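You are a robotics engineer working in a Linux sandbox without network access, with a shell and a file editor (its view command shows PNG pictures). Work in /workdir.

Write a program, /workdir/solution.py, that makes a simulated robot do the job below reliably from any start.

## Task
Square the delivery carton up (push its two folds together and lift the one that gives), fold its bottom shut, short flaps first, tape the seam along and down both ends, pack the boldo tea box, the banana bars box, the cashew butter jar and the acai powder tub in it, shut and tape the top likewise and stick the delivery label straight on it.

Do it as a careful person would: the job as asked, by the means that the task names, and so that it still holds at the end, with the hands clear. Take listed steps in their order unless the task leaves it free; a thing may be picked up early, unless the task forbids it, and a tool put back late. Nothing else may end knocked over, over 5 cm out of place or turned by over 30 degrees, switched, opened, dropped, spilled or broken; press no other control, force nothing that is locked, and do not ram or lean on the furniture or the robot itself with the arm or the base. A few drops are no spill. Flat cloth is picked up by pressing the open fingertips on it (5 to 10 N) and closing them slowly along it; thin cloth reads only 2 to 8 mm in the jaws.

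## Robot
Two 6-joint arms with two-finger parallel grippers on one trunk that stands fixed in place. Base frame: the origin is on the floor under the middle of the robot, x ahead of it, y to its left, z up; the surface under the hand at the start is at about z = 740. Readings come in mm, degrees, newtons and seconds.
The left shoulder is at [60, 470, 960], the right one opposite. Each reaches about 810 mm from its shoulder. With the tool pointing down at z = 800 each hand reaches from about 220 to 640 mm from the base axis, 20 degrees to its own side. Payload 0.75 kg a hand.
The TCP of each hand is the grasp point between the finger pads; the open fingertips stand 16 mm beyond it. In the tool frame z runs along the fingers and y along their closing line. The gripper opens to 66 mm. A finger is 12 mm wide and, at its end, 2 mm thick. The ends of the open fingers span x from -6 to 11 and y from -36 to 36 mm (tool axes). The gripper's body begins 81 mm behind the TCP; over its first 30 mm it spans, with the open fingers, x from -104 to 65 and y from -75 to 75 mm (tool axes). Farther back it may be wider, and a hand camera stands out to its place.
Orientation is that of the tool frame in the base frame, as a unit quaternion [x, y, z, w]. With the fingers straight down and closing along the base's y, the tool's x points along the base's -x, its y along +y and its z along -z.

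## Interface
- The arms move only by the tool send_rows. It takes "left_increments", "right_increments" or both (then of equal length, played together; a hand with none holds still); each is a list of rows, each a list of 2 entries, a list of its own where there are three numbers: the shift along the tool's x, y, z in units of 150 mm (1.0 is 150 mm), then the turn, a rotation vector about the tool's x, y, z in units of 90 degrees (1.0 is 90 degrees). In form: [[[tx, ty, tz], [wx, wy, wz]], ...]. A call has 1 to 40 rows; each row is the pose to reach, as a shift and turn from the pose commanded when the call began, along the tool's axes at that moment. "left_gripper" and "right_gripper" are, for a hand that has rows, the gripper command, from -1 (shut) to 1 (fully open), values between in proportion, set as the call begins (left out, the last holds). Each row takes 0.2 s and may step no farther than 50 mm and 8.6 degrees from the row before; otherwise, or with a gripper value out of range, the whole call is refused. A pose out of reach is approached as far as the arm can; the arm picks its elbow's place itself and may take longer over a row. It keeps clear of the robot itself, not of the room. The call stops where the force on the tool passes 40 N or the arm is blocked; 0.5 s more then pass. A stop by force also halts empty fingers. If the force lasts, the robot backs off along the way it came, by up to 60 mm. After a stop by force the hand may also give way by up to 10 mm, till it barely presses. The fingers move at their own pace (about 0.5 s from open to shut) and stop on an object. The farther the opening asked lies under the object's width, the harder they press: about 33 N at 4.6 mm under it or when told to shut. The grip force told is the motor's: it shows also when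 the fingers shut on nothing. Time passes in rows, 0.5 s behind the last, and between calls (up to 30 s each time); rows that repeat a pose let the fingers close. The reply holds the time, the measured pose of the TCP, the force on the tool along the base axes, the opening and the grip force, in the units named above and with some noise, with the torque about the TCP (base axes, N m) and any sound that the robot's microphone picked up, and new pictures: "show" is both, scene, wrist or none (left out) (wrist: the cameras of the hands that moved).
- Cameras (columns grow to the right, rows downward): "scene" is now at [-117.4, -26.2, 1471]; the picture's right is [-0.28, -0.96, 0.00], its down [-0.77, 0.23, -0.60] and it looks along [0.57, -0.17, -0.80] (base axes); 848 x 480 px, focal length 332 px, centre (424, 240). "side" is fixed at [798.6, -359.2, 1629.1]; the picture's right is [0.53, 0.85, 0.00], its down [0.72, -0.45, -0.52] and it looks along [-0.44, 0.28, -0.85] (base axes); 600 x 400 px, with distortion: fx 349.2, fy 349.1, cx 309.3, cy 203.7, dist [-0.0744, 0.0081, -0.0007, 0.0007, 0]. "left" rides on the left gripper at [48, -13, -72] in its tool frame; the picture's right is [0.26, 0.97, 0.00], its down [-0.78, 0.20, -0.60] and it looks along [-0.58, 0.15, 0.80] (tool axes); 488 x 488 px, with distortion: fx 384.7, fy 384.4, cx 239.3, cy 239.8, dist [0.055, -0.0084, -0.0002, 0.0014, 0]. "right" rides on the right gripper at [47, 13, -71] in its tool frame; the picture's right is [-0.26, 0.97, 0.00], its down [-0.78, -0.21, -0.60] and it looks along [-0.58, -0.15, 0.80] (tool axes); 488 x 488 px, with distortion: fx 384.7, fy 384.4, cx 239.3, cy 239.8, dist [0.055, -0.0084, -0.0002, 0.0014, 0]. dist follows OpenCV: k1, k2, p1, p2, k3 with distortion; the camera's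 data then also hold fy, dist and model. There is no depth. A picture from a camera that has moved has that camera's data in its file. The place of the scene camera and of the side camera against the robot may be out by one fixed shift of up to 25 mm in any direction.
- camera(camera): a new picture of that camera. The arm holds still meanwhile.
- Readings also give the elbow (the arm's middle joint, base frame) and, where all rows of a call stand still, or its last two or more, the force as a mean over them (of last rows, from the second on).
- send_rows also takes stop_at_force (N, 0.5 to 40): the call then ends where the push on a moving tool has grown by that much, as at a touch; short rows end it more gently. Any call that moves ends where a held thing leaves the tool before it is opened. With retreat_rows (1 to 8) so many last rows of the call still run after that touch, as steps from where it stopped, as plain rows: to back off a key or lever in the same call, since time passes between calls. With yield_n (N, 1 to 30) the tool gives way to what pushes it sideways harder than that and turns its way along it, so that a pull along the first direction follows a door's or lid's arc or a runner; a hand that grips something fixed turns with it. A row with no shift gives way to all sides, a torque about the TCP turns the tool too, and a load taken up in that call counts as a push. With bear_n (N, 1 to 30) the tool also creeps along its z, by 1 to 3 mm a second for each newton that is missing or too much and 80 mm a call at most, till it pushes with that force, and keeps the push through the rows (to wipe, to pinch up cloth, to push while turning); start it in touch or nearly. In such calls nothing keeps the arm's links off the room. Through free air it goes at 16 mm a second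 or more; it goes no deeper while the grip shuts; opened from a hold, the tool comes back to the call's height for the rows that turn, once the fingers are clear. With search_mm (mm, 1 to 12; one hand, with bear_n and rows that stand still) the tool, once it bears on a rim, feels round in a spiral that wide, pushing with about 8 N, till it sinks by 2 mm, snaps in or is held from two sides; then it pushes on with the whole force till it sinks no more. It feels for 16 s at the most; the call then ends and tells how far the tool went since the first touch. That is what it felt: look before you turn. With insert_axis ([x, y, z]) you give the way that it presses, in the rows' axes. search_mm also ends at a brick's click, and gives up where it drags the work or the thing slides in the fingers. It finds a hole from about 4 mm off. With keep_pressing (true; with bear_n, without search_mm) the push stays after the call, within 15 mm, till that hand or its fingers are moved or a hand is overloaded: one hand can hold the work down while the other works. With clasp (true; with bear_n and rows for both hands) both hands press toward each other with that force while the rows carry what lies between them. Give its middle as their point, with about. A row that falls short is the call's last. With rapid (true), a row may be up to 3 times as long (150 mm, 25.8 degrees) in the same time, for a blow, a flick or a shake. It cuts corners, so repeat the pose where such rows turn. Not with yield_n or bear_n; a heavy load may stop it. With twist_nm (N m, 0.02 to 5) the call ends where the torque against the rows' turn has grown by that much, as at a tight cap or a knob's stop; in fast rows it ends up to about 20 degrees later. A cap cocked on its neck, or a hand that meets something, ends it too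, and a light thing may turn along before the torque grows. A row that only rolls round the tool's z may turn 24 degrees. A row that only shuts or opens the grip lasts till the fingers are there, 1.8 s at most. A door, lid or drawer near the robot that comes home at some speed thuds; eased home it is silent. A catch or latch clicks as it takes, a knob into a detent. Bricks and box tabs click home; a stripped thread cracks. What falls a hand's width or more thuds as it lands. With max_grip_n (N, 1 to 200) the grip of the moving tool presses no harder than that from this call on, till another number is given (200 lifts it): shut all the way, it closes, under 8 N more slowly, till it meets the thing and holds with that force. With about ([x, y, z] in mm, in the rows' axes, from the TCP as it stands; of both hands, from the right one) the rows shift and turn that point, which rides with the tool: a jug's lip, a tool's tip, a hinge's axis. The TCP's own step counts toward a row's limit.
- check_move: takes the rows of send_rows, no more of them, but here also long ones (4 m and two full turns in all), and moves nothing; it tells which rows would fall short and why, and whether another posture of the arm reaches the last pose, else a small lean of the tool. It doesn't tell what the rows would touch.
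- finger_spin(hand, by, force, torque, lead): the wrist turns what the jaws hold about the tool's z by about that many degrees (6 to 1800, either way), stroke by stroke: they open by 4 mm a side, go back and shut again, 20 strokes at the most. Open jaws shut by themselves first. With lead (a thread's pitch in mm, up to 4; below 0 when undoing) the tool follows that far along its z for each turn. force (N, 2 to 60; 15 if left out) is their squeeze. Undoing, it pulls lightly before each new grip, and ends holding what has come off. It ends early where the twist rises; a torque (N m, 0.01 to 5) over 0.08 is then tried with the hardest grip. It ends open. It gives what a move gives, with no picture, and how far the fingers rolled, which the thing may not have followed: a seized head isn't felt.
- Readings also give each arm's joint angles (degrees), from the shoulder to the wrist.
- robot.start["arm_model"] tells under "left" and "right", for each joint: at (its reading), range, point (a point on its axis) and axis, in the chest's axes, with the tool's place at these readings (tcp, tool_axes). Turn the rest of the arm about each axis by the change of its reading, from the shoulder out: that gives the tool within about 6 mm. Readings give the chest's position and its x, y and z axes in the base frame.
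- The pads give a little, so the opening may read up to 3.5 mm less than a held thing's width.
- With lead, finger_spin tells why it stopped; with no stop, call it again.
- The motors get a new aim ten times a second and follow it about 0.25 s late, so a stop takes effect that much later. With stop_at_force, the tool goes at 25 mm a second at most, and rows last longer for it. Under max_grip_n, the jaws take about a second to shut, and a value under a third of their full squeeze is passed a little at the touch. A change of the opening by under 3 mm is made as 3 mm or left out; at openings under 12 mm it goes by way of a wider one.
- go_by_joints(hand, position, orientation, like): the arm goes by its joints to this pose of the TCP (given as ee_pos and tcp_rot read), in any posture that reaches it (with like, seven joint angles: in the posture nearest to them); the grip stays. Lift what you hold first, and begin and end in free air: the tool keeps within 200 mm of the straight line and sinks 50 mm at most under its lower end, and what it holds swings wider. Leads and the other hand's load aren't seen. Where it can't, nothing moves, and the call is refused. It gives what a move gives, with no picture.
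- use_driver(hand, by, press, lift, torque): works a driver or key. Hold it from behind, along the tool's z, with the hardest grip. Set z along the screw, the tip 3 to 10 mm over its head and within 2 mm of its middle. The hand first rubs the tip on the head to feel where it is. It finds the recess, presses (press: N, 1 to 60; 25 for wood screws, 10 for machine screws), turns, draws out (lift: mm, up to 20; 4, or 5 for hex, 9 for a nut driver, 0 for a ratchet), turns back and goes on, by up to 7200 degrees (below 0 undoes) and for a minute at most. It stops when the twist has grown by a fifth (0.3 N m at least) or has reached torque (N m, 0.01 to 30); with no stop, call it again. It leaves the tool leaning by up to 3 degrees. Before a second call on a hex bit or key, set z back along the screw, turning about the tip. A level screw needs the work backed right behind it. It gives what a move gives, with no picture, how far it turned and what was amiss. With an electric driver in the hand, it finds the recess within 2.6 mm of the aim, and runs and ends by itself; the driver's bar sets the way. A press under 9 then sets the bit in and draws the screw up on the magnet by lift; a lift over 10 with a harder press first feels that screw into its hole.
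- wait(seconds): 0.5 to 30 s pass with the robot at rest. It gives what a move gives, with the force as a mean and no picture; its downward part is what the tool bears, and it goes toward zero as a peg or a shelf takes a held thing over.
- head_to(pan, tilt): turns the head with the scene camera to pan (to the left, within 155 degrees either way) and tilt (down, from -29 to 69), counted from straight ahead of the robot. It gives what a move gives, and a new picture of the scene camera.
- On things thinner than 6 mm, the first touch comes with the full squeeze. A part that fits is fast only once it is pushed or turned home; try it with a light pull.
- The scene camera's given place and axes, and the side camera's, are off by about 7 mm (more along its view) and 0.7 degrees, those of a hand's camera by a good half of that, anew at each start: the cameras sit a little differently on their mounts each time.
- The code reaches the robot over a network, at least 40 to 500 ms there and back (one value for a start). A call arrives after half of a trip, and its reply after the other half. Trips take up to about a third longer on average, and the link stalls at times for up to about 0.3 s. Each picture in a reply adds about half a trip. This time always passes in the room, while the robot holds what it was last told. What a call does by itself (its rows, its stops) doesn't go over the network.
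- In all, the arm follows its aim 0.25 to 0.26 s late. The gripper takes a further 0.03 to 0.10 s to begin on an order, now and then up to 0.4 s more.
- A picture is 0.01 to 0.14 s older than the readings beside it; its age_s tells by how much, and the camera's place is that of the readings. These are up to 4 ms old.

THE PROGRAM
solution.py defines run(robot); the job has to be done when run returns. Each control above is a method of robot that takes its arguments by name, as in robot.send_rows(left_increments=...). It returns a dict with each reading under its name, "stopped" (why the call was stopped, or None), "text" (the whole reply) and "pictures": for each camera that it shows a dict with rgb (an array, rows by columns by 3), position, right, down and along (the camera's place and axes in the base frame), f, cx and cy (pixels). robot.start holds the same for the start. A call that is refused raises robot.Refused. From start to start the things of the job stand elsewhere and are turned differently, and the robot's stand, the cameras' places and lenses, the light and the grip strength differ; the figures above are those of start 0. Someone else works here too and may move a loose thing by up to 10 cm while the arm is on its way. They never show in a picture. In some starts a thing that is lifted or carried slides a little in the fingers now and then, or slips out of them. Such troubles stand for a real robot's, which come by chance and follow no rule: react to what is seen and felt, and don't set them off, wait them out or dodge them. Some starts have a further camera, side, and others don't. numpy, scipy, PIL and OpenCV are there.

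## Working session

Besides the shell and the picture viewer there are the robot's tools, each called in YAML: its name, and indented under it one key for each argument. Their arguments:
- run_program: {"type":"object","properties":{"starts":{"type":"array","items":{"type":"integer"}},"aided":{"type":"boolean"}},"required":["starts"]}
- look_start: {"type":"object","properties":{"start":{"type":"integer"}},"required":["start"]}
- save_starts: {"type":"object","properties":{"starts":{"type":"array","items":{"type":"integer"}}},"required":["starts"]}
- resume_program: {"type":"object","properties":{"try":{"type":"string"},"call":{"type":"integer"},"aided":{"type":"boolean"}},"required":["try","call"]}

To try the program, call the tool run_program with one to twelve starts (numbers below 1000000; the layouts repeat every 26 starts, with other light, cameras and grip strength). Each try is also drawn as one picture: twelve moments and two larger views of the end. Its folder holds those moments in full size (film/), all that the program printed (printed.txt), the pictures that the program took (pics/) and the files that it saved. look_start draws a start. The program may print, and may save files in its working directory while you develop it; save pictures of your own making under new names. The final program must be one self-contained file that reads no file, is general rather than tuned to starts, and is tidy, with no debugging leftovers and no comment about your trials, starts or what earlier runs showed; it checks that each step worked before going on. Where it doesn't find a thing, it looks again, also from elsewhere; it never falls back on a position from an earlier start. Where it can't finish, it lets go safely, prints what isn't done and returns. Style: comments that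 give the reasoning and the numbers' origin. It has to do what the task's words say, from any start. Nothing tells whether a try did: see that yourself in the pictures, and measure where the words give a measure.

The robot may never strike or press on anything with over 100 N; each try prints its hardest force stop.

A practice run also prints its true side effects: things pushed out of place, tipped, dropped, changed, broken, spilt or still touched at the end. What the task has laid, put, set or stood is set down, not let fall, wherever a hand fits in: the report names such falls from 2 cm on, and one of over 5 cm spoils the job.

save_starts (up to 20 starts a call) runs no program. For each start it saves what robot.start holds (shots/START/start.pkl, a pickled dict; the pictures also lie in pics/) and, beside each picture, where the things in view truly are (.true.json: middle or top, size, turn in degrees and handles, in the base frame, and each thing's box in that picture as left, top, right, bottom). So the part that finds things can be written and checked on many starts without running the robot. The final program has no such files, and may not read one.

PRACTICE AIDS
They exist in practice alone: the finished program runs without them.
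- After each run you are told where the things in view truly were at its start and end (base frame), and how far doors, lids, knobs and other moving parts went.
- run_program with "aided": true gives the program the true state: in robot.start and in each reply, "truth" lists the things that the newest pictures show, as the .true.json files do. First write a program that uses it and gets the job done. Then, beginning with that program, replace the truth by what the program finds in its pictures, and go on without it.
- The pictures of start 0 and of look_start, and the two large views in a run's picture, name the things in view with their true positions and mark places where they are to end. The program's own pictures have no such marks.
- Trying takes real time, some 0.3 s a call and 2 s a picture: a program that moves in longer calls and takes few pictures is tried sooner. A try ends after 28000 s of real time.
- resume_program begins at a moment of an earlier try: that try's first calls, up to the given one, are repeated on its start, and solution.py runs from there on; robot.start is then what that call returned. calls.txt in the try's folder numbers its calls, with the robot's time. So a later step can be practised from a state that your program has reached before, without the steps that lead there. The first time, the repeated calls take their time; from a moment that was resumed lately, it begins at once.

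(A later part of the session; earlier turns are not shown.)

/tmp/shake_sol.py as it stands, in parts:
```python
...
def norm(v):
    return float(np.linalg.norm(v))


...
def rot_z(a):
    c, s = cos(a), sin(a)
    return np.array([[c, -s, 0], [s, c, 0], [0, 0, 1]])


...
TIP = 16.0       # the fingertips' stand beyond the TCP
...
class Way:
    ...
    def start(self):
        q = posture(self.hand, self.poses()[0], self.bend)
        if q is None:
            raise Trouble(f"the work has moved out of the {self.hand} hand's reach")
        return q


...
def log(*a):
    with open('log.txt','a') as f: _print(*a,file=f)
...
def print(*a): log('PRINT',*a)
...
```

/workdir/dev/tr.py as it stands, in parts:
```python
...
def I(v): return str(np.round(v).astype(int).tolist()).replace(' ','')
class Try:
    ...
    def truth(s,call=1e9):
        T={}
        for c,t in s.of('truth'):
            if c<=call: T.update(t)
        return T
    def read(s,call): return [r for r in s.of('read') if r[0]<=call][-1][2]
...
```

```bash
cd /workdir && for d in runs/07[5-9]* runs/08*; do grep -h " \(squeeze\|start\|harder\|hardest\) L" $d/log.txt | sed 's/#[0-9]* t[0-9]* //; s/ o0//; s/C\[[^]]*\]//' | awk -v d=${d#runs/} '{ if ($1=="squeeze") printf "\n%s sq %s %s %s|", d, $4,$7,$NF; else printf "%s %s %s %s %s %s %s %s|", $1,$3,$4,$6,$7,$(NF-2),$(NF-1),$NF }'; done | cut -c1-220; echo; W=190 ./lg 4 'touch L' 40 | grep -v "see \(boldo\|banana\|cashew\|acai\|leaflet\|label\|tape\)" | head -30
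```

```text
075_start0 sq F[-18,-3,3] F[16,3,-1] W2|start m[0,1,-2] F[-17,-3,4] m[-4,-2,4] F[15,7,0] y-89 t0 W25|
075_start14 sq F[-14,-4,8] F[9,1,1] W2|start m[36,-33,9] F[3,6,-6] m[-40,-9,10] F[4,9,-6] y-82 t20 W2|
075_start2 sq F[-19,-2,5] F[15,0,-5] W2|start m[1,-1,1] F[-19,-4,5] m[-6,-2,7] F[14,7,-1] y-88 t0 W25|
075_start5 sq F[-22,-4,4] F[18,10,-7] W2|start m[-1,-3,-2] F[-21,-4,4] m[-5,-4,5] F[15,10,-1] y-83 t0 W25|
078_start11 sq F[-20,-2,7] F[18,5,-2] W2|start m[1,1,1] F[-19,-2,6] m[-1,-2,8] F[15,1,0] y-84 t0 W26|
078_start14 sq F[-19,-4,10] F[17,6,-6] W2|start m[-1,2,0] F[-19,-4,9] m[-2,-4,6] F[14,0,0] y-87 t0 W26|
078_start2 sq F[-17,-1,4] F[15,6,-7] W2|start m[3,0,1] F[-15,0,3] m[-4,-2,6] F[15,7,-2] y-87 t0 W26|
078_start20 sq F[-22,-3,6] F[16,-2,-4] W2|start m[2,-2,1] F[-20,-3,5] m[-3,-3,6] F[15,4,0] y-77 t0 W26|
078_start3 sq F[-20,-6,5] F[16,5,-6] W2|start m[-3,1,0] F[-20,-5,5] m[-3,-3,4] F[15,4,-2] y-95 t0 W25|
078_start8 sq F[-15,-1,2] F[13,6,-7] W2|start m[2,-1,0] F[-16,-1,1] m[-4,0,5] F[15,-2,-2] y-100 t0 W26|
079_start0 sq F[-20,-5,7] F[17,5,-7] W3|start m[0,1,2] F[-20,-5,5] m[-5,-3,6] F[14,8,-2] y-91 t0 W27|
079_start14 sq F[-19,-3,10] F[17,6,-5] W2|start m[-1,2,1] F[-17,-2,9] m[-2,-2,7] F[16,7,2] y-87 t0 W26|
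079_start19 sq F[-19,1,6] F[19,6,-7] W2|start m[0,-1,1] F[-20,-1,6] m[-4,-3,6] F[17,8,0] y-75 t0 W26|
079_start2 sq F[-16,-1,1] F[14,0,-6] W2|start m[3,-1,0] F[-15,1,2] m[-5,-3,7] F[13,4,-2] y-94 t0 W26|
079_start8 sq F[-20,-10,4] F[14,-5,3] W2|start m[0,2,-1] F[-19,-10,3] m[-6,-4,6] F[14,-2,-3] y-98 t0 W25|
081_start0 sq F[-19,-3,6] F[17,4,-7] W2|start m[0,0,1] F[-16,-1,5] m[-3,-3,5] F[15,3,-2] y-91 t0 W25|
081_start14 sq F[-19,-4,9] F[16,5,-6] W2|start m[-1,2,0] F[-19,-6,9] m[-2,-1,8] F[16,8,1] y-87 t0 W27|
081_start19 sq F[-24,-2,7] F[17,2,-5] W2|start m[0,-1,0] F[-23,-2,6] m[-4,-3,6] F[16,8,0] y-74 t0 W26|
081_start8 sq F[-23,-10,5] F[15,-2,-5] W2|start m[0,0,0] F[-20,-9,5] m[-3,-1,7] F[15,1,-2] y-96 t0 W26|
082_start11 sq F[-20,-2,7] F[18,3,-5] W2|start m[1,0,0] F[-19,-4,7] m[-2,-4,7] F[15,1,0] y-85 t0 W26|
082_start14 sq F[-16,-2,7] F[17,8,-7] W2|start m[-2,1,0] F[-17,-1,5] m[-3,-2,8] F[15,6,-1] y-87 t0 W27|
082_start15 sq F[-26,-9,6] F[16,8,-7] W2|start m[-1,4,-1] F[-23,-8,5] m[-6,-5,5] F[14,5,-1] y-91 t0 W25|
082_start19 sq F[-19,-1,3] F[18,8,-6] W2|start m[-1,0,0] F[-19,-2,3] m[-4,-4,6] F[16,8,-1] y-75 t0 W25|
082_start20 sq F[-21,-4,3] F[18,11,-5] W2|start m[1,-1,0] F[-22,-3,4] m[-4,-3,6] F[16,9,0] y-76 t0 W26|
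082_start3 sq F[-24,-8,7] F[18,8,-6] W2|start m[-1,4,0] F[-21,-7,5] m[-3,-3,5] F[15,7,-1] y-90 t0 W25|
082_start8 sq F[-24,-17,6] F[15,-4,-3] W2|start m[1,2,0] F[-21,-11,5] m[-4,-2,5] F[13,0,-3] y-99 t0 W25|
083_start1 sq F[-7,12,0] F[15,9,-7] W2|start m[1,0,0] F[-4,12,0] m[-6,-6,5] F[15,0,-2] y-91 t0 W25|
083_start10 sq F[-28,-13,7] F[17,4,-6] W2|start m[0,1,2] F[-22,-7,5] m[-5,-2,8] F[15,8,0] y-89 t0 W26|
083_start12 sq F[-25,-12,6] F[15,4,-6] W2|start m[0,2,0] F[-24,-11,6] m[-3,-6,4] F[13,0,-3] y-94 t0 W25|
083_start13 sq F[-29,-12,7] F[17,0,-6] W2|start m[0,1,0] F[-25,-12,7] m[-3,-3,5] F[17,8,-1] y-97 t0 W25|
083_start15 sq F[-13,2,0] F[16,7,-6] W2|start m[1,1,0] F[-10,5,-1] m[4,-2,4] F[18,5,-3] y-89 t9 W2|harder m[1,1,0] F[-18,2,0] m[2,-3,6] F[20,6,-2] y-86 t0 W2|hardest m[46,-67,6] F[0,1,-4] m[-58,-20,10] F[0,6,-2] y-75 t0 
083_start19 sq F[-21,-1,6] F[17,4,-6] W2|start m[1,-1,0] F[-19,-2,4] m[-4,-1,8] F[17,8,0] y-75 t0 W26|
083_start4 sq F[-26,-7,7] F[17,9,-7] W2|start m[0,2,0] F[-23,-6,6] m[-4,-2,9] F[16,9,0] y-82 t0 W26|
083_start6 sq F[-15,2,4] F[18,6,-7] W2|start m[1,-1,2] F[-14,0,4] m[-4,-1,5] F[14,6,0] y-93 t0 W25|
083_start7 sq F[-26,-8,6] F[18,6,-7] W2|start m[-1,2,1] F[-24,-9,6] m[-3,-4,4] F[15,4,-1] y-91 t0 W25|
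083_start9 sq F[-22,-14,6] F[16,-1,-4] W2|start m[-2,4,7] F[3,6,0] m[-1,-4,-4] F[0,0,-8] y-101 t0 W2|
083_start9 sq F[-19,-16,5] F[11,5,-3] W2|start m[-4,5,0] F[-18,-13,5] m[-2,-4,1] F[9,1,-3] y-102 t0 W24|

--- /workdir/runs/083_start4
  #179 t321 touch L m[-1,0,0] F[-17,-9,15] o0 R m[1,-1,1] F[-1,-12,11] o49 C[417,-155,742] y-82 t0 W2 
  #181 t323 meet L m[-1,0,-1] F[-10,-7,6] o0 C[417,-155,742] y-82 t0 W2 
  #183 t324 level R m[0,1,3] F[4,11,-6] o50 C[417,-155,742] y-82 t0 W2 
  #185 t326 meet R m[-1,0,3] F[5,9,-6] o50 C[417,-155,742] y-82 t0 W2 
  #187 t327 level R m[-1,0,1] F[4,9,-5] o50 C[417,-155,742] y-82 t0 W2 
  #189 t328 meet R m[-1,0,3] F[5,9,-6] o50 C[417,-155,742] y-82 t0 W2 
  #191 t330 squeeze L m[0,1,0] F[-26,-7,7] o0 R m[-2,0,4] F[17,9,-7] o52 C[417,-155,742] y-82 t0 W2 
  #193 t333 start L m[0,2,0] F[-23,-6,6] o0 R m[-4,-2,9] F[16,9,0] o51 C[417,-155,742] y-82 t0 W26 
  #195 t334 rise L m[0,1,0] F[-15,-5,4] o0 R m[-3,-3,4] F[6,5,-1] o50 C[415,-157,742] y-82 t0 W46 
  #197 t336 stand L m[1,-2,-1] F[-11,-6,4] o0 R m[-4,-4,3] F[1,1,-5] o50 C[414,-159,742] y-82 t0 W82 
  #199 t338 hold R m[2,-1,5] F[6,-10,11] o50 C[414,-159,742] y-81 t0 W92 
  #201 t340 away L m[1,0,-1] F[9,7,-4] o0 C[414,-159,742] y-81 t0 W92 
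    see carton [204] 0.56 [415,-160,738,-81,93] d[-3,-4,0,0,1]
  #206 t346 past R m[3,1,3] F[5,-5,7] o50 C[414,-159,742] y-81 t0 W102 
  #208 t349 far R m[1,-1,2] F[8,-9,4] o50 C[410,-161,742] y-82 t0 W135 
  #211 t362 back R m[-1,-2,3] F[-6,11,0] o50 C[410,-161,742] y-82 t0 W91 
  #213 t364 ease R m[1,-2,5] F[0,0,-7] o50 C[410,-161,742] y-82 t0 W91 
  #215 t365 away R m[1,-2,4] F[-1,1,-6] o50 C[410,-161,742] y-82 t0 W91 
    see carton [217] 0.56 [411,-162,738,-82,91] d[-4,-2,0,-1,-1]
== 2 stand it bottom up #217 t365 real 710
    see carton [219] 0.57 [411,-162,738,-82,91] d[0,0,0,0,0]
  #221 t374 pinch R m[-3,0,4] F[-1,-5,5] o40 C[410,-161,742] y-82 t0 W91 
  #224 t378 lift R m[-4,0,1] F[-1,1,-6] o2 C[357,-163,841] y-81 t37 W89 
  #226 t383 carry R m[-3,-1,4] F[9,8,0] o2 C[461,-62,905] y155 t93 W89 B:0,0,0,-2 
  #228 t385 down R m[-3,-1,3] F[0,0,2] o2 C[463,-62,874] y154 t92 W89 B:0,0,0,-2 
  #231 t388 away R m[-4,0,4] F[0,0,-6] o41 C[465,-59,866] y155 t90 W89 B:0,0,0,-1 
    see carton [232] 0.56 [430,-129,915,-25,1,1,-3,-2,0] d[0,6,0,2,1,1,-3,-2,0]
== 3 shut the bottom #232 t388 real 749
    see carton [239, 240, 241] 0.37 [431,-129,915,-25,2,1,-3,-2,0] d[1,0,0,0,1,0,1,0,0]
```

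```bash
cd /workdir && W=190 ./lg 9 'touch L' 80 | grep -v "see \(boldo\|banana\|cashew\|acai\|leaflet\|label\|tape\)" | head -60
```

```text
--- /workdir/runs/083_start9
  #95 t236 touch L m[1,-3,2] F[-8,-15,11] o0 R m[2,1,2] F[4,-12,18] o48 C[510,-129,742] y-101 t0 W2 
  #97 t238 meet L m[-2,3,5] F[-8,-13,6] o0 C[509,-130,742] y-101 t0 W2 
  #99 t241 level R m[-1,0,2] F[1,2,-5] o50 C[509,-131,742] y-101 t0 W2 
  #101 t243 meet R m[0,0,2] F[3,1,-5] o50 C[510,-129,742] y-101 t0 W2 
  #103 t245 squeeze L m[-2,3,6] F[-22,-14,6] o0 R m[-2,0,2] F[16,-1,-4] o53 C[509,-129,742] y-101 t0 W2 
  #105 t249 start L m[-2,4,7] F[3,6,0] o0 R m[-1,-4,-4] F[0,0,-8] o50 C[509,-128,742] y-101 t0 W2 
  #107 t252 rise L m[-41,26,4] F[3,8,-1] o0 R m[18,5,-9] F[-1,1,-5] o50 C[509,-128,742] y-101 t0 W2 
  #109 t255 stand L m[-47,29,3] F[0,-7,1] o0 R m[27,13,-12] F[4,-9,-1] o50 C[509,-128,742] y-101 t0 W2 
  #111 t258 hold R m[36,17,-22] F[7,-8,0] o50 C[509,-128,742] y-101 t0 W2 
  #113 t260 away L m[-78,33,6] F[4,15,-5] o0 C[509,-128,742] y-101 t0 W2 
    see carton [116] 0.62 [510,-134,739,-101,3] d[-2,1,0,0,1]
  EXC Trouble: the carton has slipped from under the fingers < square:1960 < go:2507
  RECOVER
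    see carton [118] 0.62 [510,-134,739,-101,3] d[0,0,0,0,0]
    see carton [118] 0.60 [509,-134,739,-102,4] d[0,0,0,0,0]
== 1 square the carton up #118 t269 real 490
    see carton [120] 0.62 [510,-134,739,-101,3] d[0,0,0,0,1]
    see carton [124, 125, 126] 0.56 [510,-134,739,-101,3] d[0,0,0,0,0]
  #127 t287 over L m[-42,25,2] F[7,17,-7] o0 R m[11,3,0] F[1,8,-4] o50 
  #131 t291 touch L m[-18,11,2] F[-8,-15,14] o0 R m[5,1,2] F[5,-11,23] o48 C[509,-128,742] y-101 t0 W2 
  #133 t293 meet L m[-25,15,0] F[-5,-12,6] o0 C[509,-128,742] y-101 t0 W2 
  #135 t296 level R m[6,2,-2] F[1,1,-3] o50 C[509,-128,742] y-101 t0 W2 
  #137 t297 meet R m[1,1,-1] F[1,-3,0] o50 C[509,-128,742] y-101 t0 W2 
  #139 t300 squeeze L m[-8,7,0] F[-19,-16,5] o0 R m[-6,-1,1] F[11,5,-3] o52 C[512,-124,742] y-102 t0 W2 
  #141 t303 start L m[-4,5,0] F[-18,-13,5] o0 R m[-2,-4,1] F[9,1,-3] o51 C[508,-128,742] y-102 t0 W24 
  #143 t306 rise L m[-5,7,2] F[-7,-7,4] o0 R m[10,-1,-4] F[5,2,-4] o51 C[509,-127,747] y-101 t3 W35 
  #145 t308 stand L m[-18,16,0] F[-3,-3,2] o0 R m[22,10,-12] F[5,-8,0] o50 C[517,-116,742] y-100 t0 W65 
  #147 t311 hold R m[44,25,-9] F[14,-10,14] o48 C[524,-113,742] y-98 t1 W66 
  #149 t314 away L m[-39,20,2] F[4,14,-5] o0 C[527,-96,742] y-98 t0 W22 
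    see carton [152] 0.11 [510,-134,739,-101,35] NO
  EXC Trouble: the carton is not where it should be < follow:1634 < see_corner:1927 < square:1959 < go:2507
  RECOVER
    see carton [154] 0.12 [510,-134,739,-101,35] NO
    see carton [154] 0.43 [512,-103,739,-98,31] d[3,30,0,3,-4]
== 1 square the carton up #154 t322 real 611
    see carton [156] 0.47 [517,-103,739,-98,29] d[4,0,0,0,-3]
  #164 t342 over L m[2,1,-2] F[4,-9,-3] o66 
  #167 t345 down L m[0,1,0] F[-1,2,4] o66 C[527,-96,742] y-98 t0 W22 
  #170 t349 up L m[1,1,3] F[4,-9,-7] o48 C[527,-96,742] y-98 t0 W22 
  #175 t358 down L m[-1,-3,1] F[-6,2,5] o48 C[527,-96,742] y-98 t0 
  #178 t362 up L m[-1,-1,1] F[0,0,-6] o66 C[527,-96,742] y-98 t0 
    see carton [182] 0.52 [520,-102,739,-98,27] d[4,1,0,0,-2]
  #184 t377 slide R m[20,-29,5] F[8,6,14] o0 C[470,-128,742] y-92 t0 W2 
  #186 t380 away R m[15,-36,-11] F[2,-1,-6] o0 C[463,-133,742] y-92 t0 W2 
    see carton [188] 0.08 [454,-151,739,-93,29] NO
  EXC Trouble: the carton is not where it should be < follow:1634 < drag:1892 < square:1937 < go:2507
  RECOVER
    see carton [190] 0.08 [454,-151,739,-93,29] NO
    see carton [190] 0.08 [454,-151,739,-93,29] NO
    see carton [194] 0.37 [457,-149,739,-95,29] d[3,2,0,-2,0]
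PRINT Gave up, as the carton is not where it should be. Not done: square the carton up; stand it bottom up; shut the bottom; tape the bottom; turn the carton over; pack the boldo tea box; pa
END #195 t399 real 716
```

```bash
cd /workdir && cat src/20_rig.py; sed -n '100,108p' runs/083_start9/calls.txt | cut -c1-250; grep -n "^  ! 10[0-9]" runs/083_start9/log.txt
```

```text
# -------------------------------------------------------------------- motion
# How the soft joints miss their aim, fitted to aimed and read joint angles:
# degrees per N m of weight, and the lag by friction, which grows with the
# weight at the shoulder.
SAG = vec(0, 0.16, 0.08, 0.65, 0.27, 0)
LAG = vec(0.14, 0.14, 0.42, 0.25, 0.28, 0.2)
LAG_PER_NM = vec(0, 0.095, 0, 0, 0, 0)
GIVE = vec(0.45, 0.13, 0.13, 0.4, 0.6, 0)  # degrees per N m, from pressing on a table
ROW_MM, ROW_DEG, ROW_JOINT = 45.0, 7.6, 14.0  # a row's limits, less room for that correction
WIDE = 66.0


def split_rows(start, rows):
    """Rows, each a pose for every hand, with more put in where a step is too long."""
    split = [start]
    for row in rows:
        legs = list(zip(split[-1], row))
        parts = 1 + int(max(max(norm(b[0] - a[0]) / 49.5, norm(turn_of(a[1].T @ b[1])) / 8.4) for a, b in legs))
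        split += [[between(a, b, (k + 1) / parts) for a, b in legs] for k in range(parts)]
    return split[1:]


class Arm:
    """One arm's aim, and the command that brings the soft joints there."""

    def __init__(self, hand):
        self.hand = hand
        self.zero = np.zeros(6)  # true joint angles less their readings
        self.way = np.zeros(6)   # which way each joint last moved
        self.trim = np.zeros(6)  # what settling has added to the aim
        self.load = 0.0          # kg in the hand
        self.push = np.zeros(3)  # N that the tool is to press with
        self.q = None            # the joint angles aimed at
        self.sent = None         # the pose that the robot holds as commanded

    @property
    def aim(self):
        return forward(self.hand, self.q)

    def command(self, q):
        self.way = np.clip(self.way + (q - self.q) / 0.2, -1, 1)
        self.trim = self.trim * np.exp(-np.abs(q - self.q).max() / 60)  # it holds for one posture only
        self.q = q
        torques = weight_torques(self.hand, q, self.load)
        lag = (LAG + LAG_PER_NM * np.abs(torques)) * self.way
        (p, _), axes, points = chain(self.hand, q)
        press = GIVE * (np.cross(p - points, self.push) * axes).sum(1) / 1000
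        return q + self.trim - self.zero - SAG * torques + lag + press


class Rig:
    """The robot, moved by true poses in the base frame."""

    def __init__(self, robot):
        self.robot = robot
        self.now = robot.start
        self.arms = {hand: Arm(hand) for hand in HANDS}
        self.heard = []

    def call(self, name, **arguments):
        reply = getattr(self.robot, name)(**arguments)
        if "time_s" in reply:
            self.now = reply
        for line in re.findall(r"heard: (.*)", reply["text"]):
            self.heard += re.findall(r"\w+", line)
        return reply

    def read_joints(self, hand):
        return np.delete(vec(*self.now[hand + "_joint angles"]), 2)

    def read_pose(self, hand):
        return vec(*self.now[hand + "_ee_pos"]), Rotation.from_quat(self.now[hand + "_tcp_rot"]).as_matrix()

    def joints(self, hand):
        return self.read_joints(hand) + self.arms[hand].zero

    def pose(self, hand):
        """Where the TCP truly is. The read pose is finer than the rounded joint angles."""
        (p, R), (p0, R0) = forward(hand, self.joints(hand)), forward(hand, self.read_joints(hand))
        read = self.read_pose(hand)
        return read[0] + p - p0, R @ R0.T @ read[1]

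    def miss(self, hand):
        return self.pose(hand)[0] - self.arms[hand].aim[0]

    def opening(self, hand):
        return self.now[hand + "_opening"]

    def swing(self, hand, q):
        """Go to a posture by the robot's own joint move, which also crosses a straight wrist."""
        arm = self.arms[hand]
        if arm.q is None:
            arm.q = self.joints(hand)
        before = arm.q, arm.way, arm.trim
        arm.trim, arm.push = np.zeros(6), np.zeros(3)
        command = arm.command(q)
        p, R = forward(hand, command)
        try:
            reply = self.call("go_by_joints", hand=hand, position=p.tolist(),
                              orientation=Rotation.from_matrix(R).as_quat().tolist(),
                              like=np.insert(command, 2, 0).tolist())
        except self.robot.Refused as why:
            arm.q, arm.way, arm.trim = before
            raise Trouble(f"the {hand} arm refuses a joint move: {why}")
        arm.sent = p, R
        if reply["stopped"]:
            self.lose_track(reply["stopped"])

    def lose_track(self, why):
        """After a stop the robot takes the measured poses as the commanded ones."""
        for hand, arm in self.arms.items():
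            arm.q, arm.sent, arm.trim = self.joints(hand), self.read_pose(hand), np.zeros(6)
        raise Trouble(f"a move was stopped: {why}")

    def play(self, tracks, grip=None, push=None, **options):
        """Send tracks of joint angles, a row each. By hand: grip, openings in mm; push, forces in N."""
        for hand in tracks:
            self.arms[hand].push = (push or {}).get(hand, np.zeros(3))
        rows = [[forward(hand, self.arms[hand].command(q)) for hand, q in zip(tracks, step)]
                for step in zip(*tracks.values())]
        for _ in range(len(rows) // 20 + 8):
            rows = split_rows([self.arms[hand].sent for hand in tracks], rows)
            arguments = {key: value for key, value in options.items() if key != "show" or len(rows) <= 40}
            for hand, poses in zip(tracks, zip(*rows[:40])):
                p0, R0 = self.arms[hand].sent
                arguments[hand + "_increments"] = [
                    [(R0.T @ (p - p0) / 150).tolist(), (turn_of(R0.T @ R) / 90).tolist()] for p, R in poses]
                if grip and hand in grip:
                    arguments[hand + "_gripper"] = float(2 * grip[hand] / WIDE - 1)
            try:
                reply, done = self.call("send_rows", **arguments), 40
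            except self.robot.Refused as why:
                for hand in tracks:
                    self.arms[hand].q = self.joints(hand)
                raise Trouble(f"a move was refused: {why}")
            for hand, pose in zip(tracks, rows[:40][-1]):
                self.arms[hand].sent = self.read_pose(hand) if reply["stopped"] else pose
            # A board that touches both open fingers counts as held, and the call ends when it leaves one.
            loss = re.search(r"row (\d+) \((\w+) hand\): the held thing left", reply["stopped"] or "")
            if loss and not self.arms[loss[2]].load:
                done = max(0, int(loss[1]) - 2)
            elif reply["stopped"] or "out of reach" in reply["text"]:
                self.lose_track(reply["stopped"] or "a row fell short")
            rows = rows[done:]
            if not rows:
                return reply
        self.lose_track("something keeps catching in the fingers")

    def tracks(self, ways, pace=ROW_MM, start=None):
        """Joint angles along straight lines through each hand's poses, the hands in step."""
        q = {hand: (start or {}).get(hand, self.arms[hand].q) for hand in ways}
        tracks = {hand: [] for hand in ways}
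        for leg in range(len(next(iter(ways.values())))):
            ends = {hand: (forward(hand, q[hand]), ways[hand][leg]) for hand in ways}
            rows = max(max(norm(b[0] - a[0]) / pace, norm(turn_of(a[1].T @ b[1])) / ROW_DEG)
                       for a, b in ends.values())
            step = 1 / max(1, np.ceil(rows - 1e-6))
            done = 0.0
            while done < 1 - 1e-6:
                # Near a straight wrist the forearm spins fast, so the row is cut down.
                for share in (1, 0.5, 0.25, 0.12):
                    t = min(1.0, done + step * share)
                    new = {hand: posture(hand, between(*ends[hand], t), q[hand][4]) for hand in ways}
                    if all(new[hand] is not None and np.abs(new[hand] - q[hand]).max() < ROW_JOINT
                           for hand in ways):
                        break
                else:
                    raise Trouble("out of reach: " + ", ".join(
                        f"{hand} {ends[hand][1][0].round()} from {q[hand].round()}" for hand in ways))
                q, done = new, t
                for hand in ways:
                    tracks[hand].append(q[hand])
        return tracks

    def move(self, ways, pace=ROW_MM, grip=None, push=None):
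        """Move each hand through its list of poses; pace is in mm a row."""
        return self.play(self.tracks(ways, pace), grip, push)

    def grip(self, rows=3, force=200, **openings):
        """Set openings. The rows give a late gripper time: 0.5 s to begin and 0.5 s to shut."""
        return self.play({hand: [self.arms[hand].q] * rows for hand in openings}, openings, max_grip_n=force)

    def settle(self, *hands, within=1.5):
        """Correct what the joints still miss their aim by. Only for a hand in free air."""
        for _ in range(2):
            off = [hand for hand in hands if norm(self.miss(hand)) > within]
            if not off:
                return
            for hand in off:
                arm = self.arms[hand]
                error = np.clip(arm.q - self.joints(hand), -1.5, 1.5)
                error[np.abs(error) < 0.12] = 0
                arm.trim = arm.trim + error
                arm.way = np.where(error != 0, np.sign(error), arm.way)
            self.play({hand: [self.arms[hand].q] for hand in off})


100 242.9 s send_rows
101 243.3 s camera
102 245.1 s send_rows
103 246.0 s camera
104 249.4 s send_rows
105 249.8 s camera
106 251.8 s send_rows
107 252.2 s camera
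108 254.7 s send_rows
```

```bash
cd /workdir && cat > solution.py <<'E'
def run(robot):
    print(robot.start["text"], robot.start["stopped"])
    robot.head_to(pan=150, tilt=0)
E
W=190 ./lg 4 '== 1' 70 | grep -v "see \(boldo\|banana\|cashew\|acai\|leaflet\|label\|tape\)" | grep -B14 -A12 "passed its" | cut -c1-150
```

```text
  #90 t190 up L m[-1,2,1] F[-4,-8,-7] o49 C[342,-188,742] y-92 t0 W2 
  #97 t200 down L m[0,0,3] F[-7,5,16] o49 C[342,-188,742] y-92 t0 
  #100 t203 up L m[-3,0,-1] F[0,-2,-7] o66 C[342,-188,742] y-92 t0 
  #108 t217 over L m[1,-1,6] F[-1,5,-2] o66 
  #112 t219 down L m[0,1,0] F[-4,10,4] o66 C[342,-188,742] y-92 t0 W2 
  #115 t223 up L m[-1,2,0] F[5,-14,-8] o44 C[342,-188,742] y-92 t0 W2 
  #120 t230 down L m[-1,1,1] F[-7,2,6] o44 C[342,-188,742] y-92 t0 
  #123 t234 up L m[0,2,1] F[8,-4,-7] o63 C[342,-188,742] y-92 t0 
  #131 t246 over L m[-2,-2,3] F[6,-14,-6] o66 
  #135 t249 down L m[0,-1,0] F[-5,9,4] o66 C[342,-188,742] y-92 t0 W2 
  #138 t253 up L m[-2,0,-3] F[8,-13,-9] o53 C[342,-188,742] y-92 t0 W2 
  #143 t258 down L m[0,-2,2] F[-4,4,3] o53 C[342,-188,742] y-92 t0 W2 
  #146 t262 up L m[0,-2,1] F[4,-5,-6] o66 C[342,-188,742] y-92 t0 W2 
    see carton [152] 0.54 [340,-188,738,-92,2] d[-1,0,0,0,0]
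  EXC Trouble: a move was stopped: stopped in row 5 (right hand): the force on the tool passed its limit at 41 N < lose_track:353 < play:383 < move:41
  RECOVER
    see carton [157] 0.49 [344,-182,738,-92,2] d[4,6,0,1,0]
    see carton [157] 0.57 [344,-179,738,-91,2] d[0,3,0,0,0]
== 1 square the carton up #157 t283 real 540
    see carton [159] 0.53 [344,-179,738,-91,2] d[0,0,0,0,0]
  #161 t294 slide R m[-9,3,3] F[-14,-5,17] o0 C[417,-155,742] y-82 t0 W2 
  #163 t295 away R m[-1,-1,5] F[-1,0,-6] o0 C[417,-155,742] y-82 t0 W2 
    see carton [165] 0.62 [419,-157,738,-82,2] d[0,7,0,0,0]
    see carton [172, 173, 174] 0.54 [419,-156,738,-82,2] d[0,1,0,0,0]
  #175 t318 over L m[-2,-3,-5] F[8,7,-5] o0 R m[2,1,2] F[-2,-4,-3] o50 
  #179 t321 touch L m[-1,0,0] F[-17,-9,15] o0 R m[1,-1,1] F[-1,-12,11] o49 C[417,-155,742] y-82 t0 W2 
  #181 t323 meet L m[-1,0,-1] F[-10,-7,6] o0 C[417,-155,742] y-82 t0 W2 
```

resume_program:
  try: "083_start9"
  call: 104

```text
start 9: the program ran to its end; ended at 253 s after 1 calls; force stops 0; side effects: ord carton left is still touched; picture: runs/084_start9/film.png
truly, at the start (base frame, mm): delivery carton middle [510.0, -129.0, 742.0], turned -101.0 degrees; boldo tea box middle [404.0, 315.0, 770.0], turned -38.0 degrees; delivery carton inside top [466.0, -121.0, 818.0], turned -101.0 degrees; banana bars box middle [444.0, 167.0, 761.0], turned 180.0 degrees; cashew butter jar middle [488.0, 85.0, 773.0], turned 94.0 degrees; acai powder tub middle [361.0, 38.0, 777.0], turned -105.0 degrees; delivery label middle [685.0, 147.0, 815.0], turned -89.0 degrees; delivery carton back bottom flap middle [394.0, -260.0, 751.0], turned to 0.0 degrees (shut 90.0, open 0.0); delivery carton front bottom flap middle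 [422.0, -113.0, 742.0], turned to 0.0 degrees (shut 90.0, open 0.0); delivery carton back wall middle [481.0, -276.0, 751.0], turned to 178.0 degrees (shut 90.0, open 0.0); delivery carton left bottom flap middle [433.0, -79.0, 748.0], turned to 0.0 degrees (shut 90.0, open 0.0); delivery carton left wall middle [516.0, -95.0, 748.0], turned to 2.0 degrees (shut 90.0, open 0.0); delivery carton back top flap middle [569.0, -293.0, 751.0], turned to 0.0 degrees (shut 90.0, open 0.0); delivery carton front top flap middle [597.0, -146.0, 742.0], turned to 0.0 degrees (shut 90.0, open 0.0); delivery carton left top flap middle [600.0, -111.0, 748.0], turned to 0.0 degrees (shut 90.0, open 0.0); green tape gun middle [538.0, -516.0, 769.0], turned 16.0 degrees
truly, at the end (base frame, mm): delivery carton middle [509.0, -128.0, 742.0], turned -101.0 degrees; boldo tea box middle [404.0, 315.0, 770.0], turned -38.0 degrees; delivery carton inside top [466.0, -120.0, 818.0], turned -101.0 degrees; banana bars box middle [444.0, 167.0, 761.0], turned 180.0 degrees; cashew butter jar middle [426.0, 451.0, 773.0], turned -163.0 degrees; acai powder tub middle [361.0, 38.0, 777.0], turned -105.0 degrees; delivery label middle [685.0, 147.0, 815.0], turned -89.0 degrees; delivery carton left wall middle [516.0, -94.0, 748.0], turned to 2.0 degrees (shut 90.0, open 0.0); delivery carton right wall middle [474.0, -310.0, 744.0], turned to 2.0 degrees (shut 90.0, open 0.0); delivery carton back wall middle [481.0, -276.0, 751.0], turned to 178.0 degrees (shut 90.0, open 0.0); delivery carton left bottom flap middle [433.0, -78.0, 748.0], turned to 0.0 degrees (shut 90.0, open 0.0); delivery carton left top flap middle [599.0, -110.0, 748.0], turned to 0.0 degrees (shut 90.0, open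 0.0); delivery carton right top flap middle [558.0, -326.0, 744.0], turned to -0.0 degrees (shut 90.0, open 0.0); delivery carton back top flap middle [568.0, -293.0, 751.0], turned to 0.0 degrees (shut 90.0, open 0.0); delivery carton back bottom flap middle [394.0, -259.0, 751.0], turned to 0.0 degrees (shut 90.0, open 0.0); delivery carton front bottom flap middle [422.0, -112.0, 742.0], turned to 0.0 degrees (shut 90.0, open 0.0)
truly, parts that move: delivery carton back bottom flap turns from 90 (shut) to 0 (open) degrees: 0 at the start, 0 to 0 on the way, 0 at the end; delivery carton front bottom flap turns from 90 (shut) to 0 (open) degrees: 0 at the start, 0 to 0 on the way, 0 at the end; delivery carton back wall turns from 90 (shut) to 0 (open) degrees: 178 at the start, 178 to 178 on the way, 178 at the end; delivery carton left bottom flap turns from 90 (shut) to 0 (open) degrees: 0 at the start, 0 to 0 on the way, 0 at the end; delivery carton left wall turns from 90 (shut) to 0 (open) degrees: 2 at the start, 2 to 2 on the way, 2 at the end; delivery carton back top flap turns from 90 (shut) to 0 (open) degrees: 0 at the start, 0 to 0 on the way, 0 at the end; delivery carton front top flap turns from 90 (shut) to 0 (open) degrees: 0 at the start, 0 to 0 on the way, 0 at the end; delivery carton left top flap turns from 90 (shut) to 0 (open) degrees: 0 at the start, 0 to 0 on the way, 0 at the end
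time_s: 249.4
left_ee_pos: [534.0, -6.6, 757.1]
left_tcp_rot: [-0.155, 0.914, -0.371, 0.05]
left_ft_force: [6.6, -4.9, 0.3]
left_moment: [0.08, 0.09, -0.13]
left_opening: 0.0
left_gripper_force: 15.7
left_joint angles: [38.5, 61.7, 0.0, 58.0, 49.0, 31.2, 21.3]
left_elbow: [288.9, 287.8, 1049.9]
right_ee_pos: [462.6, -366.4, 827.7]
right_tcp_rot: [0.069, 0.933, 0.35, 0.041]
right_ft_force: [-0.4, 0.2, -7.3]
right_moment: [-0.1, -0.19, -0.24]
right_opening: 50.0
right_gripper_force: 0.1
right_joint angles: [-3.9, 25.5, 0.0, 113.8, 56.7, 51.5, -36.5]
right_elbow: [241.9, -481.9, 1205.0]
left joints allow a turn about the tool's z of: [190.0, -150.0]
right joints allow a turn about the tool's z of: [210.0, -130.0]
chest position: [0.2, -0.2, 960.1]
chest axes: [[1.0, 0.0, 0.0], [0.0, 1.0, 0.0], [0.0, 0.0, 1.0]]
head pan, tilt: [-10.0, 47.9] None
```

```bash
cd /workdir/dev && cat > s1.py <<'E'
from tr import *
import re
def tip(r):
    p,R=r['pose']; return p+TIP*R[:,2]-(r['o']/2+1)*np.sign(R[2,1])*R[:,1]
for d in sorted(glob.glob('/workdir/runs/07[89]*')+glob.glob('/workdir/runs/08*')):
    if not os.path.exists(d+'/log.txt'): continue
    L=open(d+'/log.txt').read(); T=None
    for m in re.finditer(r'#(\d+) t\d+ touch L.*?#(\d+) t\d+ squeeze.*?#(\d+) t\d+ start([^\n]*)',L,re.S):
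        T=T or Try(d); a,b,c=(T.read(int(m[k])) for k in(1,2,3)); C=T.truth(int(m[2]))['delivery carton']; R=rot_z(C['yaw'])
        print(d[14:],'L %.1f %.1f R %.1f'%(tip(b['left'])[2]-tip(a['left'])[2],tip(c['left'])[2]-tip(a['left'])[2],tip(b['right'])[2]-tip(a['right'])[2]),'touch %.1f %.1f'%(tip(a['left'])[2],tip(a['right'])[2]),'span %.1f %.1f'%(norm(tip(b['left'])-tip(b['right'])),norm(tip(c['left'])-tip(c['right']))),'FL',I(R.T@b['left']['F']),m[4].split()[-1])
E
python3 s1.py
```

```text
078_start11 L 1.5 1.4 R 8.5 touch 737.7 738.1 span 373.6 365.0 FL [-20,-2,7] W26
078_start14 L 0.7 0.6 R 9.8 touch 739.5 739.9 span 375.9 366.8 FL [-19,-4,10] W26
078_start2 L 0.7 0.5 R 10.1 touch 735.9 736.9 span 368.9 360.2 FL [-17,-1,4] W26
078_start20 L 1.7 1.9 R 10.3 touch 739.8 740.9 span 371.1 362.6 FL [-22,-3,6] W26
078_start3 L 0.1 0.1 R 9.6 touch 741.4 741.4 span 374.3 366.6 FL [-20,-5,5] W25
078_start8 L 0.6 0.5 R 7.6 touch 738.3 739.4 span 370.6 362.0 FL [-15,-1,2] W26
079_start0 L 2.5 2.7 R 11.7 touch 736.9 738.6 span 371.6 362.3 FL [-20,-5,7] W27
079_start14 L 0.9 0.8 R 10.4 touch 739.5 739.8 span 376.1 367.6 FL [-19,-3,10] W26
079_start19 L 0.8 0.9 R 10.3 touch 737.6 739.2 span 372.2 363.9 FL [-19,1,6] W26
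079_start2 L 0.2 0.2 R 8.6 touch 735.7 737.2 span 368.5 359.9 FL [-16,-1,1] W26
079_start8 L 0.2 0.2 R 7.7 touch 738.6 739.6 span 370.5 362.1 FL [-20,-11,4] W25
081_start0 L 1.3 1.5 R 9.7 touch 737.0 738.7 span 372.2 364.2 FL [-19,-3,6] W25
081_start14 L 0.6 0.5 R 9.5 touch 739.4 739.5 span 376.4 367.4 FL [-19,-4,9] W27
081_start19 L 0.3 0.2 R 10.4 touch 738.0 739.1 span 372.3 363.9 FL [-24,-2,7] W26
081_start8 L 0.1 0.3 R 9.9 touch 738.3 739.6 span 373.8 365.4 FL [-23,-10,5] W26
082_start11 L 1.2 0.5 R 9.5 touch 737.6 737.5 span 373.4 365.2 FL [-20,-2,7] W26
082_start14 L 0.4 0.4 R 9.9 touch 739.7 739.8 span 376.3 367.3 FL [-16,-2,7] W27
082_start15 L 0.1 0.3 R 10.2 touch 739.5 740.9 span 371.0 363.0 FL [-25,-10,6] W25
082_start19 L 0.3 0.4 R 11.2 touch 737.7 738.9 span 372.8 364.3 FL [-19,-1,3] W25
082_start20 L 0.6 0.6 R 7.4 touch 739.8 741.3 span 371.4 363.0 FL [-21,-4,3] W26
082_start3 L -0.2 0.1 R 9.5 touch 741.6 741.9 span 373.4 365.5 FL [-24,-8,7] W25
082_start8 L 0.5 0.3 R 8.7 touch 738.4 739.4 span 370.8 362.4 FL [-24,-17,6] W25
083_start1 L -0.2 -0.2 R 8.9 touch 742.8 743.6 span 369.6 361.5 FL [-7,12,0] W25
083_start10 L 1.7 2.4 R 9.6 touch 736.8 737.0 span 371.4 362.3 FL [-28,-14,7] W26
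083_start12 L 0.6 0.5 R 9.8 touch 741.7 741.7 span 371.3 364.1 FL [-25,-12,6] W25
083_start13 L 0.4 0.4 R 10.0 touch 739.6 739.5 span 372.5 364.5 FL [-28,-12,7] W25
083_start15 L 0.0 0.0 R 10.6 touch 740.1 740.8 span 370.9 371.1 FL [-13,2,0] W2
083_start19 L 0.1 0.1 R 10.1 touch 737.4 739.0 span 372.2 363.6 FL [-21,-1,6] W26
083_start4 L 1.6 2.0 R 10.3 touch 736.6 737.9 span 372.2 362.9 FL [-26,-7,7] W26
083_start6 L 1.1 1.3 R 10.6 touch 742.1 743.8 span 370.9 362.4 FL [-15,1,4] W25
083_start7 L 0.4 0.5 R 10.1 touch 742.2 741.6 span 372.6 364.9 FL [-26,-8,6] W25
083_start9 L 5.9 6.7 R 10.0 touch 739.6 740.8 span 374.7 366.0 FL [-22,-14,6] W2
083_start9 L 0.3 0.1 R 8.6 touch 739.7 740.6 span 376.0 368.9 FL [-19,-16,5] W24
```

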